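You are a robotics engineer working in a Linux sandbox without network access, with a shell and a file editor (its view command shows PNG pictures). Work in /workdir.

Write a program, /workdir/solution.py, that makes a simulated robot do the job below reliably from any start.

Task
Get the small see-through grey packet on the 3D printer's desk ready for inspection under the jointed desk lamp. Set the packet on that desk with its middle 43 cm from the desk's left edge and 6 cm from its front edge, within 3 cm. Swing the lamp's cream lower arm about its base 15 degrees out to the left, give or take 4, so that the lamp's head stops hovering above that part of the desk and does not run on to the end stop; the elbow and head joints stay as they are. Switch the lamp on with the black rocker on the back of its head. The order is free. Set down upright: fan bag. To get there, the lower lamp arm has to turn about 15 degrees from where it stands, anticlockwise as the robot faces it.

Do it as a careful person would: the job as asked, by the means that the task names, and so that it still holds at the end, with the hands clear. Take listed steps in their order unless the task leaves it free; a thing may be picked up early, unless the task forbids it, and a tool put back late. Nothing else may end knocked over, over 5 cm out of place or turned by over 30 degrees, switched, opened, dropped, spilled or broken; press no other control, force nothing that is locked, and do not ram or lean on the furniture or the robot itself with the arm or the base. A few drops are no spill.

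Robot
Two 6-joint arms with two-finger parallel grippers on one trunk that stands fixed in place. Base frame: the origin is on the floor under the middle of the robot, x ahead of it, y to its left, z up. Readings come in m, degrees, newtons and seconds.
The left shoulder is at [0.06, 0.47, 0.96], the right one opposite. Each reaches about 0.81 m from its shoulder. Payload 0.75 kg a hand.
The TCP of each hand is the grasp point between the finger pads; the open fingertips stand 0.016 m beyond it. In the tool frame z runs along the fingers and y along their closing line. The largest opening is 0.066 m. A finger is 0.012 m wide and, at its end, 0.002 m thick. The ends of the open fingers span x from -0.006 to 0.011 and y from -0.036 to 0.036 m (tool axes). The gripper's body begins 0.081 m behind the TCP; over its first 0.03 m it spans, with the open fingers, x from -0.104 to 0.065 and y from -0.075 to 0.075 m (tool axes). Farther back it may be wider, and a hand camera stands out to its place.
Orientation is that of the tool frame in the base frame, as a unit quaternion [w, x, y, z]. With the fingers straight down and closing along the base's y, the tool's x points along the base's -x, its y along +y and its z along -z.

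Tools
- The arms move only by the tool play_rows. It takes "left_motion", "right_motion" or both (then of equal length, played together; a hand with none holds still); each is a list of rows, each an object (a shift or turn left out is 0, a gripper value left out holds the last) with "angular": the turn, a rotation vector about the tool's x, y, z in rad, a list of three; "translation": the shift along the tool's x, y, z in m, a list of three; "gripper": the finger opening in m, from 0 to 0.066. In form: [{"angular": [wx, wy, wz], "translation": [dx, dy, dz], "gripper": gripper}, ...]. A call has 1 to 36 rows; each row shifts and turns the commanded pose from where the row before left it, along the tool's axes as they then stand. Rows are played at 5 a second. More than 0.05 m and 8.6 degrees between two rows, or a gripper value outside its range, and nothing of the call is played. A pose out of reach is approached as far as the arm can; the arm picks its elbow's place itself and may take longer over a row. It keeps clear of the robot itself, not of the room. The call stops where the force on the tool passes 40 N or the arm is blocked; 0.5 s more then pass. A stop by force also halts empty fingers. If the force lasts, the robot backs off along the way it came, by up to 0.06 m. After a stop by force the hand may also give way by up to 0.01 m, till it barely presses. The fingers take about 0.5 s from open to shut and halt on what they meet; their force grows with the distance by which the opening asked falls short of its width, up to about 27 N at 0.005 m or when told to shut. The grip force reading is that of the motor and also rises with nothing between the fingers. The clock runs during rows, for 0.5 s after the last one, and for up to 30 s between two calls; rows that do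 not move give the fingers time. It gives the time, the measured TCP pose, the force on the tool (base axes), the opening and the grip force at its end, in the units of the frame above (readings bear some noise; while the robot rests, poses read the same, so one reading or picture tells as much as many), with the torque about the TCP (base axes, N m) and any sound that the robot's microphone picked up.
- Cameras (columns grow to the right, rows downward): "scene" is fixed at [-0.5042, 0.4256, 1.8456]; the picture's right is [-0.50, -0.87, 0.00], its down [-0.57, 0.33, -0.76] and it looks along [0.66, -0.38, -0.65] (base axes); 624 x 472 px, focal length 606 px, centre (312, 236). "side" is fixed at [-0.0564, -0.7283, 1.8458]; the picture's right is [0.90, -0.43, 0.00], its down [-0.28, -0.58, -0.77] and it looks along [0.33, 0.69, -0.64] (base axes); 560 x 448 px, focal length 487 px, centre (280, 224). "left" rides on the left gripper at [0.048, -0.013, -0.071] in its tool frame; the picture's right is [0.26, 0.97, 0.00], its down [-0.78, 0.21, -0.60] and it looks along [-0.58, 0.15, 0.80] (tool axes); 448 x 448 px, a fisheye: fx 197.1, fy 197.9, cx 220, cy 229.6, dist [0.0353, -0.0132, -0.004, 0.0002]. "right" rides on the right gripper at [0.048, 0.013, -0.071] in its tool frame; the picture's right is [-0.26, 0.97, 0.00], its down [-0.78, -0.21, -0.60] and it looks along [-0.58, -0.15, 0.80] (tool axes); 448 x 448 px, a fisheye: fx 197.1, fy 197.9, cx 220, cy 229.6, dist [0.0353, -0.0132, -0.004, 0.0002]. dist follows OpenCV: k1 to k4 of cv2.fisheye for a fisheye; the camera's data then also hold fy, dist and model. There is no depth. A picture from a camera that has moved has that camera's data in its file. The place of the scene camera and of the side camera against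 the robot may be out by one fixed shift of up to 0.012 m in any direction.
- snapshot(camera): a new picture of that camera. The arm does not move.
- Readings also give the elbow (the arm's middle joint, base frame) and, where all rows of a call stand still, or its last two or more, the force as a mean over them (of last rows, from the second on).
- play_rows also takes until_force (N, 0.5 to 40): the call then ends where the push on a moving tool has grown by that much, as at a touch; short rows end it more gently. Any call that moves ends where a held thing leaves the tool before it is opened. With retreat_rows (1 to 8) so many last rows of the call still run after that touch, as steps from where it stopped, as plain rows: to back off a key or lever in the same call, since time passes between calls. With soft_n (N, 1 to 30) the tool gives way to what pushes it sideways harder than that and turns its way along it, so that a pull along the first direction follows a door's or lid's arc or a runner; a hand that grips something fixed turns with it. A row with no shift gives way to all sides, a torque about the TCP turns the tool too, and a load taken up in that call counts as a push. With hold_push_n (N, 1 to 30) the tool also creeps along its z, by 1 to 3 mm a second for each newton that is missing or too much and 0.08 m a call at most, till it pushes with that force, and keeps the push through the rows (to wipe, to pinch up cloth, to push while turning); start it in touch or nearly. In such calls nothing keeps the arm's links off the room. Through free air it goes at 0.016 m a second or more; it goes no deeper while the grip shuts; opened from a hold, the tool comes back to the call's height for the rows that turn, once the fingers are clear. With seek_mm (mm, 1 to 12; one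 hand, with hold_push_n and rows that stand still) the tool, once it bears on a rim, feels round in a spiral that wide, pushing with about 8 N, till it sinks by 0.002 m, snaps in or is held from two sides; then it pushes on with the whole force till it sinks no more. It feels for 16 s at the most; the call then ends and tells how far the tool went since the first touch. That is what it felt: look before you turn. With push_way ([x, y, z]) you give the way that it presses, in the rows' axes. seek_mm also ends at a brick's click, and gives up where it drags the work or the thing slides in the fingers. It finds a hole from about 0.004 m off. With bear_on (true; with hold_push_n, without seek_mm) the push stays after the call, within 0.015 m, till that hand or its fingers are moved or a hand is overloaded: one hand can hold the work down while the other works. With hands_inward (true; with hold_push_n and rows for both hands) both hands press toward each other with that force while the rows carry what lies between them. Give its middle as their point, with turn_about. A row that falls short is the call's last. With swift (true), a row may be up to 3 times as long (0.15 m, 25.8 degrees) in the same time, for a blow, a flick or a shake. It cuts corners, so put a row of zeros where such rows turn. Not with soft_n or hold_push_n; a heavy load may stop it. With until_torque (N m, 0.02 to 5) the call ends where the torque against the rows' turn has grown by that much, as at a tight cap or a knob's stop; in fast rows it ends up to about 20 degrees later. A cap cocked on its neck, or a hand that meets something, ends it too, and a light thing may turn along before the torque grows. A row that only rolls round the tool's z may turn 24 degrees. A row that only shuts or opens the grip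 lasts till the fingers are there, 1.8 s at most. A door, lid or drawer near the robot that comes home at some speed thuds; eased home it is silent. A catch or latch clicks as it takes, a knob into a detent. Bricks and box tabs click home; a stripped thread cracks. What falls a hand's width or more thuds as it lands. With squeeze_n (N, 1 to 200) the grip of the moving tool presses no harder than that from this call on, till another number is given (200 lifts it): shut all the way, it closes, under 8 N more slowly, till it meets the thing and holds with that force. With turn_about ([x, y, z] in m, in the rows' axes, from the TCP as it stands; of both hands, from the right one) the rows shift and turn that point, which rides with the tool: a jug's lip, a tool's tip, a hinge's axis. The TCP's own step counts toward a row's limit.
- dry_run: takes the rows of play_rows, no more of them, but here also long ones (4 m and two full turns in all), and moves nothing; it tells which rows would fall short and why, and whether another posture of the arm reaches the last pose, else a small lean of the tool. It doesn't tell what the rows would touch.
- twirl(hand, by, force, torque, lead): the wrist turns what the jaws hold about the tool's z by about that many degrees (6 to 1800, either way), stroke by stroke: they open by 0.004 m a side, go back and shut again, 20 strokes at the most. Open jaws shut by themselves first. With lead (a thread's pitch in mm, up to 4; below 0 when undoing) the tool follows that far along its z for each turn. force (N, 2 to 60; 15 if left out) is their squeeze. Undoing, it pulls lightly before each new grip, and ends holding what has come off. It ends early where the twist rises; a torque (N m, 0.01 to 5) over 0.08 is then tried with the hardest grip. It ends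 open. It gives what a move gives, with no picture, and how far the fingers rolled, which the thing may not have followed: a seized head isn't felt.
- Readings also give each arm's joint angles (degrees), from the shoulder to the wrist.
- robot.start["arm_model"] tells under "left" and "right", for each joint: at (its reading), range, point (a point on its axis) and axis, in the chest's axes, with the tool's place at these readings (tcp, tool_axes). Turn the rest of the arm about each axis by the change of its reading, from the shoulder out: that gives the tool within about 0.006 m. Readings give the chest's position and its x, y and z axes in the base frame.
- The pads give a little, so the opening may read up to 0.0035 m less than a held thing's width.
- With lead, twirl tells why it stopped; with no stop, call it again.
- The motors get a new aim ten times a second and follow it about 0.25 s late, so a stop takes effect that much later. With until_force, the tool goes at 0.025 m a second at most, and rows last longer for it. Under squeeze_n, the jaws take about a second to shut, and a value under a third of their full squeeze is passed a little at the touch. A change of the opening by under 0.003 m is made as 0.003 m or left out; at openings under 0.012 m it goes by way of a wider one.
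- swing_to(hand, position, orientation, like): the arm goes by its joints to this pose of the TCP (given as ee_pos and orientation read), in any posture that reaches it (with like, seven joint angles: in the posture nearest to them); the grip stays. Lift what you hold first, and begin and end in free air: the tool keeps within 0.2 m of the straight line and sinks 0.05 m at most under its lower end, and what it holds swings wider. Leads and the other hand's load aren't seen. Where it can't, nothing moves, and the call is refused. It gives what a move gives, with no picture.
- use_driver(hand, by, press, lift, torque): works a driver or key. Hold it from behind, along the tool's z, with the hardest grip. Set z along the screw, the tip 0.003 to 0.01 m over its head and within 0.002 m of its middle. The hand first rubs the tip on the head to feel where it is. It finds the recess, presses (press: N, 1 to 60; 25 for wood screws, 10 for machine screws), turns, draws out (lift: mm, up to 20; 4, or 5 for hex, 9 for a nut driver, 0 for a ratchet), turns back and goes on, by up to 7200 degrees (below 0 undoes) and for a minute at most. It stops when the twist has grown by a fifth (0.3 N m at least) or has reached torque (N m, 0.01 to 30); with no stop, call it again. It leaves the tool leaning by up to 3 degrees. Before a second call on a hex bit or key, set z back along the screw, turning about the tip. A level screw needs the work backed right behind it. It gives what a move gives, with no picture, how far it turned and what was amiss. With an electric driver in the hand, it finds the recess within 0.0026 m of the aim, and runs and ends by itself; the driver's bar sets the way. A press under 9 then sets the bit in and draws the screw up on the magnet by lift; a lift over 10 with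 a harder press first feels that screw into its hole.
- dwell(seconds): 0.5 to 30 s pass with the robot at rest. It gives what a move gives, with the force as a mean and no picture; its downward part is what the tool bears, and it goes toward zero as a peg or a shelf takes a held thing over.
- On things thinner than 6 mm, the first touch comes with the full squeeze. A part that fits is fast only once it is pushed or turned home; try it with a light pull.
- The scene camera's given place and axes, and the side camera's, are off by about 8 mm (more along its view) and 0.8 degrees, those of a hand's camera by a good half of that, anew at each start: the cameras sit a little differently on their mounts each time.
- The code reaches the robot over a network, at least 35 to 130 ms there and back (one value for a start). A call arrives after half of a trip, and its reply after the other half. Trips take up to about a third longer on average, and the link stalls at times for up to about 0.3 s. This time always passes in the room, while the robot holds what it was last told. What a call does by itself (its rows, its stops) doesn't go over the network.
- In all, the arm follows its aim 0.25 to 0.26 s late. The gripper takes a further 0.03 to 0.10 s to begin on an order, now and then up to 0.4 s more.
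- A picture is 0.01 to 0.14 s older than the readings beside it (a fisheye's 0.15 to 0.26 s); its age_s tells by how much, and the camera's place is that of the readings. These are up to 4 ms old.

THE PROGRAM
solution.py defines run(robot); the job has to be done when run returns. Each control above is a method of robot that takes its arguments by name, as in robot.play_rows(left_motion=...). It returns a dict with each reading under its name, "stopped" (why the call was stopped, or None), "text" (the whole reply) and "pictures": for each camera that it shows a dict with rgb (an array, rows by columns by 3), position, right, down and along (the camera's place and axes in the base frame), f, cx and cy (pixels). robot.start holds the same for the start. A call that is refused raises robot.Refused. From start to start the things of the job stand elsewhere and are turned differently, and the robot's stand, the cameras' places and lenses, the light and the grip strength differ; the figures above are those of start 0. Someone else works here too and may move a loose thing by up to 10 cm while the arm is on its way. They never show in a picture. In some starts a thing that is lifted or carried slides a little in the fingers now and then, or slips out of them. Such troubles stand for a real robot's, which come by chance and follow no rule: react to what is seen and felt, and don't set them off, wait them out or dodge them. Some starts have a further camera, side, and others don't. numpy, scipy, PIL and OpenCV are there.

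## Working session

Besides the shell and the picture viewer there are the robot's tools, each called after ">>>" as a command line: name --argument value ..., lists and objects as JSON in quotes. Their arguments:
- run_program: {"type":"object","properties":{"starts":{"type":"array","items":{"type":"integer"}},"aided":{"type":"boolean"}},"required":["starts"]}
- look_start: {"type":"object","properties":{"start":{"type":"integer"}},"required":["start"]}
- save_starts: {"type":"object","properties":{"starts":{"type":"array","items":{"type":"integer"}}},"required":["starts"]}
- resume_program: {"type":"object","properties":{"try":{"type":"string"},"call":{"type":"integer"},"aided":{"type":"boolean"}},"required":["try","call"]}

Start 0 reads:
time: 0.0
left_ee_pos: [0.3005, 0.4699, 1.1581]
left_orientation: [-0.004, 0.001, 1.0, -0.001]
left_contact_force: [-0.1, -0.2, 0.4]
left_moment: [0.03, -0.06, -0.01]
left_gripper_width: 0.066
left_finger_force: 0.0
left_joint angles: [-0.1, -19.3, 0.0, 90.8, 0.1, 108.9, -0.2]
left_elbow: [0.0169, 0.47, 1.2629]
right_ee_pos: [0.3007, -0.4697, 1.1582]
right_orientation: [-0.003, 0.001, 1.0, 0.001]
right_contact_force: [-0.4, 0.3, 0.0]
right_moment: [0.0, -0.03, 0.0]
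right_gripper_width: 0.066
right_finger_force: 0.1
right_joint angles: [0.0, -19.2, 0.0, 90.7, 0.1, 108.9, 0.1]
right_elbow: [0.0183, -0.4699, 1.2631]
chest position: [-0.0001, 0.0, 0.96]
chest axes: [[1.0, 0.0, 0.0], [0.0, 1.0, 0.0], [0.0, 0.0, 1.0]]
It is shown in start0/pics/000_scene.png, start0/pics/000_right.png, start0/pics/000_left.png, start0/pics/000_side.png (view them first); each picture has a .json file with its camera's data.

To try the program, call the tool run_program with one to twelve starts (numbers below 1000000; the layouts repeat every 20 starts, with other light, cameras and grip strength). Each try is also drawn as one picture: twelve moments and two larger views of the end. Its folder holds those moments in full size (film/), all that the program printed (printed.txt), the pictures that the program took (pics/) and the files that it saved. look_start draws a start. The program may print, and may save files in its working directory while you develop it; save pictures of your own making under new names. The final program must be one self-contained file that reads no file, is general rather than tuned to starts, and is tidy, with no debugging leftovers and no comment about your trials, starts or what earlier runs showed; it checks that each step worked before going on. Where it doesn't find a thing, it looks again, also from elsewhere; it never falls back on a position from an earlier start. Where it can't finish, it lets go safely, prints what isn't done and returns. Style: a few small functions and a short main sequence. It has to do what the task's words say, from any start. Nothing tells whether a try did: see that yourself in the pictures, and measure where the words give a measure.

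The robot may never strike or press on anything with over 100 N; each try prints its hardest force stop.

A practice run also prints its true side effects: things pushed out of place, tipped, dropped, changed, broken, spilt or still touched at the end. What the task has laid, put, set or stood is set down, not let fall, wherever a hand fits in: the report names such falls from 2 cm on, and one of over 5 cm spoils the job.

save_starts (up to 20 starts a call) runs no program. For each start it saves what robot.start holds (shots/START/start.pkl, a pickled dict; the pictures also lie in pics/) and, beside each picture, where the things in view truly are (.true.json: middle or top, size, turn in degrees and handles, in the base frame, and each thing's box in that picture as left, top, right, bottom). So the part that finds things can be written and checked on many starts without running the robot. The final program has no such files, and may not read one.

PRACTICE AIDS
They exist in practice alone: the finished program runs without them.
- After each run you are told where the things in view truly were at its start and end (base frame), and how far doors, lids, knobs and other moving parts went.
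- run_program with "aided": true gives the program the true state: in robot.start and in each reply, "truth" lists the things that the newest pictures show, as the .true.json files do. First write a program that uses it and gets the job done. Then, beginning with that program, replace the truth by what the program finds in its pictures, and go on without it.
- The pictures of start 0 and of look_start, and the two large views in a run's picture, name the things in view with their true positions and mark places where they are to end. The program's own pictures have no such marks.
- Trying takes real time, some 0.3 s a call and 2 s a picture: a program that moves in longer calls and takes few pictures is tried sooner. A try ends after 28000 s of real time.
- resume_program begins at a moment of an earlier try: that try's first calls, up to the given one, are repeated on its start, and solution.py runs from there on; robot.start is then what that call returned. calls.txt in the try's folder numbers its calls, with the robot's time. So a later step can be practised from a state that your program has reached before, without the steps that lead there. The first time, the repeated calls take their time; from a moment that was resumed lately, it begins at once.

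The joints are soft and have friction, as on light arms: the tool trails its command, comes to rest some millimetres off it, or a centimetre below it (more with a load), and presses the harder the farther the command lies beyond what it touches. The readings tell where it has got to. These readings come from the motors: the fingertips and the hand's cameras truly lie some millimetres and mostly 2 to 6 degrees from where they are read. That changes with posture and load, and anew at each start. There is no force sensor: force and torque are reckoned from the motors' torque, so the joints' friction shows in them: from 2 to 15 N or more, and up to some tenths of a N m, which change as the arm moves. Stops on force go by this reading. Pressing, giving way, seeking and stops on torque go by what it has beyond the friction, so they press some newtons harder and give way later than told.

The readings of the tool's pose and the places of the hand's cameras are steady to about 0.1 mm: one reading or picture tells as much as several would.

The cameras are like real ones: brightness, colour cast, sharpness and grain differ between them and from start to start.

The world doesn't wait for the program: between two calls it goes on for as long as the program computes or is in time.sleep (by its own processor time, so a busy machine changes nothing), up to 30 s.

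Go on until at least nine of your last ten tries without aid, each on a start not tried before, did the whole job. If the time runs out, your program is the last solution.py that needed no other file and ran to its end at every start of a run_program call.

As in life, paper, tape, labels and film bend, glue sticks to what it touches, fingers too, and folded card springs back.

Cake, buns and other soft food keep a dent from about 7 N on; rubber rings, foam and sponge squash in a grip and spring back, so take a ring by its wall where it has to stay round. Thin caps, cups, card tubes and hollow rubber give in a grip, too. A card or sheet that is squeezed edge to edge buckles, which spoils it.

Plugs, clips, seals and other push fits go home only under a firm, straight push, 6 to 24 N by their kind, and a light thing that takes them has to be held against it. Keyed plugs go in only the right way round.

```bash
cd /workdir; ls -laR . | head -50; cat start0/pics/*.json; nproc; free -g; python3 -c "import cv2, scipy, numpy; print(cv2.__version__, scipy.__version__, numpy.__version__)"; pip list 2>/dev/null | head -50
```

```text
.:
total 16
drwxr-xr-x  4 agent agent 4096 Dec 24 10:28 .
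drwxr-xr-x 22 root  root  4096 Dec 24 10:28 ..
drwxr-xr-x  2 agent agent 4096 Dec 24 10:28 pics
drwxr-xr-x  3 agent agent 4096 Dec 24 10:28 start0

./pics:
total 8
drwxr-xr-x 2 agent agent 4096 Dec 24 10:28 .
drwxr-xr-x 4 agent agent 4096 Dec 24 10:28 ..

./start0:
total 12
drwxr-xr-x 3 agent agent 4096 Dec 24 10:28 .
drwxr-xr-x 4 agent agent 4096 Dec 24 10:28 ..
drwxr-xr-x 2 agent agent 4096 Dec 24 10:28 pics

./start0/pics:
total 1376
drwxr-xr-x 2 agent agent   4096 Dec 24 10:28 .
drwxr-xr-x 3 agent agent   4096 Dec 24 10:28 ..
-rw-r--r-- 1 agent agent    272 Jan  1  1970 000_left.json
-rw-r--r-- 1 agent agent 298191 Jan  1  1970 000_left.png
-rw-r--r-- 1 agent agent    276 Jan  1  1970 000_right.json
-rw-r--r-- 1 agent agent 264855 Jan  1  1970 000_right.png
-rw-r--r-- 1 agent agent    199 Jan  1  1970 000_scene.json
-rw-r--r-- 1 agent agent 458012 Jan  1  1970 000_scene.png
-rw-r--r-- 1 agent agent    200 Jan  1  1970 000_side.json
-rw-r--r-- 1 agent agent 357631 Jan  1  1970 000_side.png
{"position": [0.2543, 0.4576, 1.229], "right": [-0.2543, 0.9671, 0.0003], "down": [0.7802, 0.2049, 0.591], "along": [0.5715, 0.1505, -0.8067], "f": 197.1, "cx": 220.0, "cy": 229.6, "fy": 197.9, "dist": [0.0353, -0.0132, -0.004, 0.0002], "model": "fisheye", "age_s": 0.213}{"position": [0.2526, -0.4557, 1.2299], "right": [0.2589, 0.9659, 0.0007], "down": [0.7788, -0.2091, 0.5913], "along": [0.5713, -0.1526, -0.8064], "f": 197.1, "cx": 220.0, "cy": 229.6, "fy": 197.9, "dist": [0.0353, -0.0132, -0.004, 0.0002], "model": "fisheye", "age_s": 0.211}{"position": [-0.5042, 0.4256, 1.8456], "right": [-0.4982, -0.8671, 0.0], "down": [-0.566, 0.3252, -0.7575], "along": [0.6568, -0.3774, -0.6528], "f": 606.4, "cx": 312.0, "cy": 236.0, "age_s": 0.038}{"position": [-0.0564, -0.7283, 1.8458], "right":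 [0.9037, -0.4282, 0.0], "down": [-0.2755, -0.5813, -0.7656], "along": [0.3279, 0.6918, -0.6433], "f": 487.2, "cx": 280.0, "cy": 224.0, "age_s": 0.027}2
               total        used        free      shared  buff/cache   available
Mem:               3           0           3           0           0           3
Swap:              0           0           0
4.12.0 1.16.1 2.3.5
```

View /workdir/start0/pics/000_scene.png

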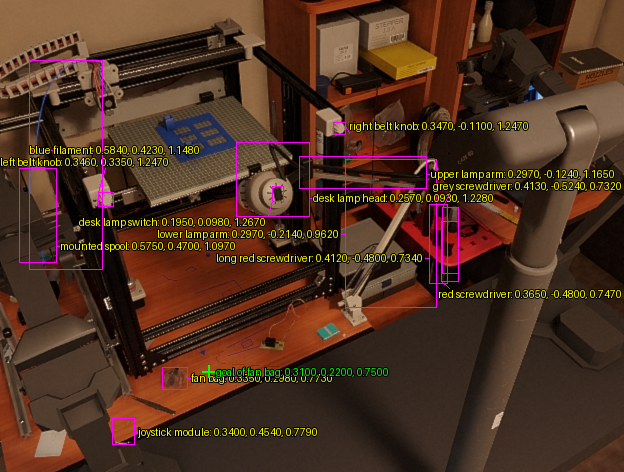

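View /workdir/start0/pics/000_side.png

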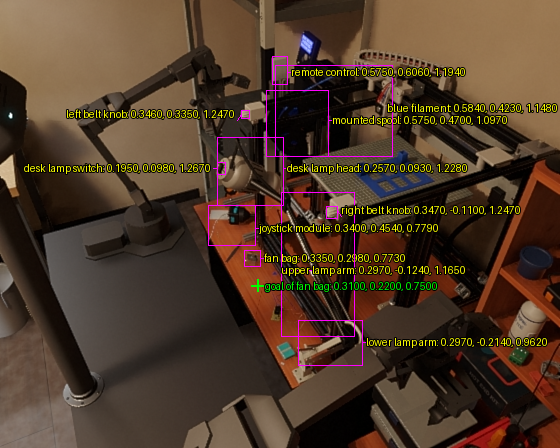

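View /workdir/start0/pics/000_left.png

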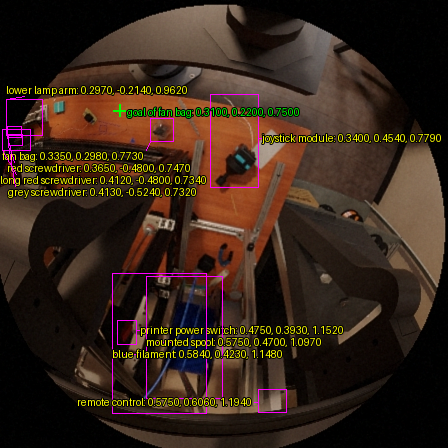

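View /workdir/start0/pics/000_right.png

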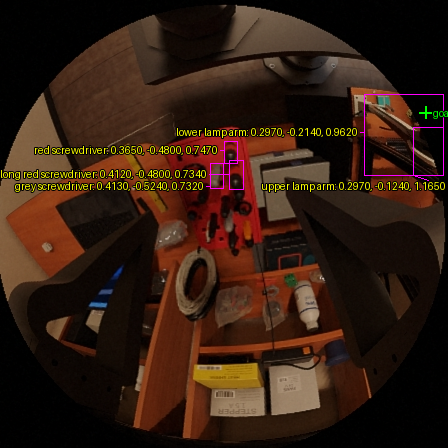

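>>> save_starts --starts '[0,1,2,3,4,5,6,7,8,9,10,11,12,13,14,15,16,17,18,19]'

```text
shots/0: start.pkl, pics/000_scene.true.json, pics/000_right.true.json, pics/000_left.true.json, pics/000_side.true.json
shots/1: start.pkl, pics/000_scene.true.json, pics/000_right.true.json, pics/000_left.true.json, pics/000_side.true.json
shots/2: start.pkl, pics/000_scene.true.json, pics/000_right.true.json, pics/000_left.true.json, pics/000_side.true.json
shots/3: start.pkl, pics/000_scene.true.json, pics/000_right.true.json, pics/000_left.true.json, pics/000_side.true.json
shots/4: start.pkl, pics/000_scene.true.json, pics/000_right.true.json, pics/000_left.true.json, pics/000_side.true.json
shots/5: start.pkl, pics/000_scene.true.json, pics/000_right.true.json, pics/000_left.true.json, pics/000_side.true.json
shots/6: start.pkl, pics/000_scene.true.json, pics/000_right.true.json, pics/000_left.true.json, pics/000_side.true.json
shots/7: start.pkl, pics/000_scene.true.json, pics/000_right.true.json, pics/000_left.true.json, pics/000_side.true.json
shots/8: start.pkl, pics/000_scene.true.json, pics/000_right.true.json, pics/000_left.true.json, pics/000_side.true.json
shots/9: start.pkl, pics/000_scene.true.json, pics/000_right.true.json, pics/000_left.true.json, pics/000_side.true.json
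shots/10: start.pkl, pics/000_scene.true.json, pics/000_right.true.json, pics/000_left.true.json, pics/000_side.true.json
shots/11: start.pkl, pics/000_scene.true.json, pics/000_right.true.json, pics/000_left.true.json, pics/000_side.true.json
shots/12: start.pkl, pics/000_scene.true.json, pics/000_right.true.json, pics/000_left.true.json, pics/000_side.true.json
shots/13: start.pkl, pics/000_scene.true.json, pics/000_right.true.json, pics/000_left.true.json, pics/000_side.true.json
shots/14: start.pkl, pics/000_scene.true.json, pics/000_right.true.json, pics/000_left.true.json, pics/000_side.true.json
shots/15: start.pkl, pics/000_scene.true.json, pics/000_right.true.json, pics/000_left.true.json, pics/000_side.true.json
shots/16: start.pkl, pics/000_scene.true.json, pics/000_right.true.json, pics/000_left.true.json, pics/000_side.true.json
shots/17: start.pkl, pics/000_scene.true.json, pics/000_right.true.json, pics/000_left.true.json, pics/000_side.true.json
shots/18: start.pkl, pics/000_scene.true.json, pics/000_right.true.json, pics/000_left.true.json, pics/000_side.true.json
shots/19: start.pkl, pics/000_scene.true.json, pics/000_right.true.json, pics/000_left.true.json, pics/000_side.true.json
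```

```bash
cd /workdir; ls -la shots/0 shots/0/pics; cat shots/0/pics/000_scene.true.json; echo; python3 -c "
import pickle
d=pickle.load(open('shots/0/start.pkl','rb'))
for k,v in d.items():
    if k=='pictures':
        for c,p in v.items(): print(c,{a:(b.shape if hasattr(b,'shape') else b) for a,b in p.items()})
    else: print(k,':',v)
"
```

```text
shots/0:
total 2792
drwxr-xr-x  3 agent agent    4096 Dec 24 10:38 .
drwxr-xr-x 22 agent agent    4096 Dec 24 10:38 ..
drwxr-xr-x  2 agent agent    4096 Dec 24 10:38 pics
-rw-r--r--  1 agent agent 2845729 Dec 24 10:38 start.pkl

shots/0/pics:
total 1408
drwxr-xr-x 2 agent agent   4096 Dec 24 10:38 .
drwxr-xr-x 3 agent agent   4096 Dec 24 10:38 ..
-rw-r--r-- 1 agent agent    272 Jan  1  1970 000_left.json
-rw-r--r-- 1 agent agent 302960 Jan  1  1970 000_left.png
-rw-r--r-- 1 agent agent   3098 Jan  1  1970 000_left.true.json
-rw-r--r-- 1 agent agent    276 Jan  1  1970 000_right.json
-rw-r--r-- 1 agent agent 277473 Jan  1  1970 000_right.png
-rw-r--r-- 1 agent agent   2966 Jan  1  1970 000_right.true.json
-rw-r--r-- 1 agent agent    199 Jan  1  1970 000_scene.json
-rw-r--r-- 1 agent agent 456220 Jan  1  1970 000_scene.png
-rw-r--r-- 1 agent agent   3194 Jan  1  1970 000_scene.true.json
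-rw-r--r-- 1 agent agent    200 Jan  1  1970 000_side.json
-rw-r--r-- 1 agent agent 359223 Jan  1  1970 000_side.png
-rw-r--r-- 1 agent agent   3137 Jan  1  1970 000_side.true.json
{"time_s": 0.0, "things": [{"name": "fan bag", "centre": [0.335, 0.298, 0.773], "size": [0.044, 0.044, 0.046], "yaw": 141.0, "tilt": 0, "foot_top_z": [0.75, 0.796], "box": [162, 367, 187, 389]}, {"name": "printer desk", "top": [0.313, 0.15, 0.75], "size": [0.48, 0.116], "yaw": -90.0}, {"name": "lower lamp arm", "centre": [0.297, -0.214, 0.962], "moves": "turns", "axis": [1.0, 0.0, 0.0], "pivot": [0.297, -0.128, 0.802], "now": 8.0, "shut_open": [-12.0, 25.0], "box": [345, 159, 436, 307]}, {"name": "desk lamp switch", "centre": [0.195, 0.098, 1.267], "handles": [[0.192, 0.098, 1.268]], "moves": "turns", "axis": [0.02, 1.0, 0.0], "pivot": [0.197, 0.098, 1.266], "now": -12.0, "shut_open": [-12.0, 12.0], "box": [272, 186, 283, 201]}, {"name": "left belt knob", "centre": [0.346, 0.335, 1.247], "handles": [[0.346, 0.335, 1.247]], "moves": "turns", "axis": [1.0, 0.0, 0.0], "pivot": [0.354, 0.335, 1.247], "now": 180.0, "shut_open": [0.0, 270.0], "box": [98, 192, 113, 206]}, {"name": "printer power switch", "centre": [0.475, 0.393, 1.152], "handles": [[0.475, 0.397, 1.153]], "moves": "turns", "axis": [1.0, 0.0, 0.0], "pivot": [0.475, 0.391, 1.152], "now": 12.0, "shut_open": [-12.0, 12.0]}, {"name": "mounted spool", "centre": [0.575, 0.47, 1.097], "handles": [[0.483, 0.5, 1.097]], "moves": "turns", "axis": [0.0, -1.0, 0.0], "pivot": [0.575, 0.467, 1.097], "now": -0.0, "shut_open": [0.0, 360.0], "box": [19, 168, 56, 262]}, {"name": "blue filament", "centre": [0.584, 0.423, 1.148], "corners": [[0.718, 0.228, 1.308], [0.575, 0.479, 1.037], [0.489, 0.457, 1.077], [0.718, 0.228, 1.308]], "top_z": 1.33, "box":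 [29, 60, 102, 269]}, {"name": "remote control", "centre": [0.575, 0.606, 1.194], "size": [0.018, 0.046, 0.132], "yaw": -90.0, "tilt": 0, "foot_top_z": [1.128, 1.26]}, {"name": "upper lamp arm", "centre": [0.297, -0.124, 1.165], "moves": "turns", "axis": [1.0, 0.0, 0.0], "pivot": [0.297, -0.294, 1.101], "now": -8.0, "shut_open": [-10.0, 40.0], "box": [299, 156, 426, 188]}, {"name": "red screwdriver", "centre": [0.365, -0.48, 0.747], "size": [0.028, 0.028, 0.21], "yaw": -90.0, "tilt": 0, "foot_top_z": [0.642, 0.852], "box": [441, 221, 458, 281]}, {"name": "long red screwdriver", "centre": [0.412, -0.48, 0.734], "size": [0.028, 0.028, 0.285], "yaw": -60.0, "tilt": 0, "foot_top_z": [0.592, 0.877], "box": [429, 204, 447, 283]}, {"name": "right belt knob", "centre": [0.347, -0.11, 1.247], "handles": [[0.346, -0.11, 1.247]], "moves": "turns", "axis": [1.0, 0.0, 0.0], "pivot": [0.354, -0.11, 1.247], "now": 180.0, "shut_open": [0.0, 270.0], "box": [333, 122, 345, 134]}, {"name": "desk lamp head", "centre": [0.257, 0.093, 1.228], "handles": [[0.235, 0.07, 1.306]], "moves": "turns", "axis": [1.0, 0.0, 0.0], "pivot": [0.297, -0.011, 1.217], "now": -0.0, "shut_open": [-35.0, 35.0], "box": [236, 142, 309, 216]}, {"name": "joystick module", "centre": [0.34, 0.454, 0.779], "size": [0.165, 0.168, 0.058], "yaw": -118.0, "tilt": 1, "foot_top_z": [0.747, 0.811], "box": [112, 418, 134, 444]}, {"name": "grey screwdriver", "centre": [0.413, -0.524, 0.732], "size": [0.023, 0.027, 0.24], "yaw": -30.0, "tilt": 0, "foot_top_z": [0.612, 0.852], "box": [442, 207, 458, 273]}]}
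stopped : None
text : time: 0.0
left_ee_pos: [0.3005, 0.4699, 1.1581]
left_orientation: [-0.004, 0.001, 1.0, -0.001]
left_contact_force: [-0.1, -0.2, 0.4]
left_moment: [0.03, -0.06, -0.01]
left_gripper_width: 0.066
left_finger_force: 0.0
left_joint angles: [-0.1, -19.3, 0.0, 90.8, 0.1, 108.9, -0.2]
left_elbow: [0.0169, 0.47, 1.2629]
right_ee_pos: [0.3007, -0.4697, 1.1582]
right_orientation: [-0.003, 0.001, 1.0, 0.001]
right_contact_force: [-0.4, 0.3, 0.0]
right_moment: [0.0, -0.03, 0.0]
right_gripper_width: 0.066
right_finger_force: 0.1
right_joint angles: [0.0, -19.2, 0.0, 90.7, 0.1, 108.9, 0.1]
right_elbow: [0.0183, -0.4699, 1.2631]
chest position: [-0.0001, 0.0, 0.96]
chest axes: [[1.0, 0.0, 0.0], [0.0, 1.0, 0.0], [0.0, 0.0, 1.0]]
time : 0.0
left_ee_pos : [0.3005, 0.4699, 1.1581]
left_orientation : [-0.004, 0.001, 1.0, -0.001]
left_contact_force : [-0.1, -0.2, 0.4]
left_moment : [0.03, -0.06, -0.01]
left_gripper_width : 0.066
left_finger_force : 0.0
left_joint angles : [-0.1, -19.3, 0.0, 90.8, 0.1, 108.9, -0.2]
left_elbow : [0.0169, 0.47, 1.2629]
right_ee_pos : [0.3007, -0.4697, 1.1582]
right_orientation : [-0.003, 0.001, 1.0, 0.001]
right_contact_force : [-0.4, 0.3, 0.0]
right_moment : [0.0, -0.03, 0.0]
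right_gripper_width : 0.066
right_finger_force : 0.1
right_joint angles : [0.0, -19.2, 0.0, 90.7, 0.1, 108.9, 0.1]
right_elbow : [0.0183, -0.4699, 1.2631]
chest position : [-0.0001, 0.0, 0.96]
chest axes : [[1.0, 0.0, 0.0], [0.0, 1.0, 0.0], [0.0, 0.0, 1.0]]
scene {'position': (3,), 'right': (3,), 'down': (3,), 'along': (3,), 'f': 606.4, 'cx': 312.0, 'cy': 236.0, 'age_s': 0.038, 'rgb': (472, 624, 3)}
right {'position': (3,), 'right': (3,), 'down': (3,), 'along': (3,), 'f': 197.1, 'cx': 220.0, 'cy': 229.6, 'fy': 197.9, 'dist': (4,), 'model': 'fisheye', 'age_s': 0.211, 'rgb': (448, 448, 3)}
left {'position': (3,), 'right': (3,), 'down': (3,), 'along': (3,), 'f': 197.1, 'cx': 220.0, 'cy': 229.6, 'fy': 197.9, 'dist': (4,), 'model': 'fisheye', 'age_s': 0.213, 'rgb': (448, 448, 3)}
side {'position': (3,), 'right': (3,), 'down': (3,), 'along': (3,), 'f': 487.2, 'cx': 280.0, 'cy': 224.0, 'age_s': 0.027, 'rgb': (448, 560, 3)}
arm_model : {'left': {'at': [-0.1, -19.25, 0.0, 90.77, 0.09, 108.92, -0.2], 'range': [[-175.0, 175.0], [-104.0, 70.0], [0.0, 0.0], [2.0, 178.0], [-175.0, 175.0], [-105.0, 126.0], [-175.0, 175.0]], 'point': [[0.06, 0.47, -0.048], [0.06, 0.47, 0.0], [0.06, 0.47, 0.0], [0.0173, 0.4699, 0.3029], [0.207, 0.4703, 0.3663], [0.3018, 0.4704, 0.398], [0.301, 0.4703, 0.2932]], 'axis': [[0.0, 0.0, -1.0], [-0.0018, 1.0, 0.0], [0.0, 0.0, 0.0], [-0.0018, 1.0, 0.0], [-0.9484, -0.0017, -0.317], [-0.0013, 1.0, -0.0014], [0.0076, 0.0014, 1.0]], 'slides': [False, False, False, False, False, False, False], 'tcp': [0.3004, 0.4701, 0.1982], 'tool_axes': [[-1.0, 0.0013, 0.0068], [0.0013, 1.0, -0.0014], [-0.0068, -0.0014, -1.0]]}, 'right': {'at': [-0.04, -19.21, 0.0, 90.73, 0.13, 108.89, 0.1], 'range': [[-175.0, 175.0], [-104.0, 70.0], [0.0, 0.0], [2.0, 178.0], [-175.0, 175.0], [-105.0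, 126.0], [-175.0, 175.0]], 'point': [[0.06, -0.47, -0.0481], [0.06, -0.47, 0.0], [0.06, -0.47, 0.0], [0.0175, -0.47, 0.3029], [0.2072, -0.4701, 0.3663], [0.302, -0.4702, 0.398], [0.3013, -0.4699, 0.2933]], 'axis': [[0.0, 0.0, 1.0], [0.0007, 1.0, 0.0], [0.0, 0.0, 0.0], [0.0007, 1.0, 0.0], [0.9484, -0.0007, 0.3171], [0.0, 1.0, 0.0022], [-0.007, 0.0022, -1.0]], 'slides': [False, False, False, False, False, False, False], 'tcp': [0.3007, -0.4697, 0.1983], 'tool_axes': [[-1.0, 0.0026, 0.0062], [0.0026, 1.0, 0.0022], [-0.0062, 0.0022, -1.0]]}}
```

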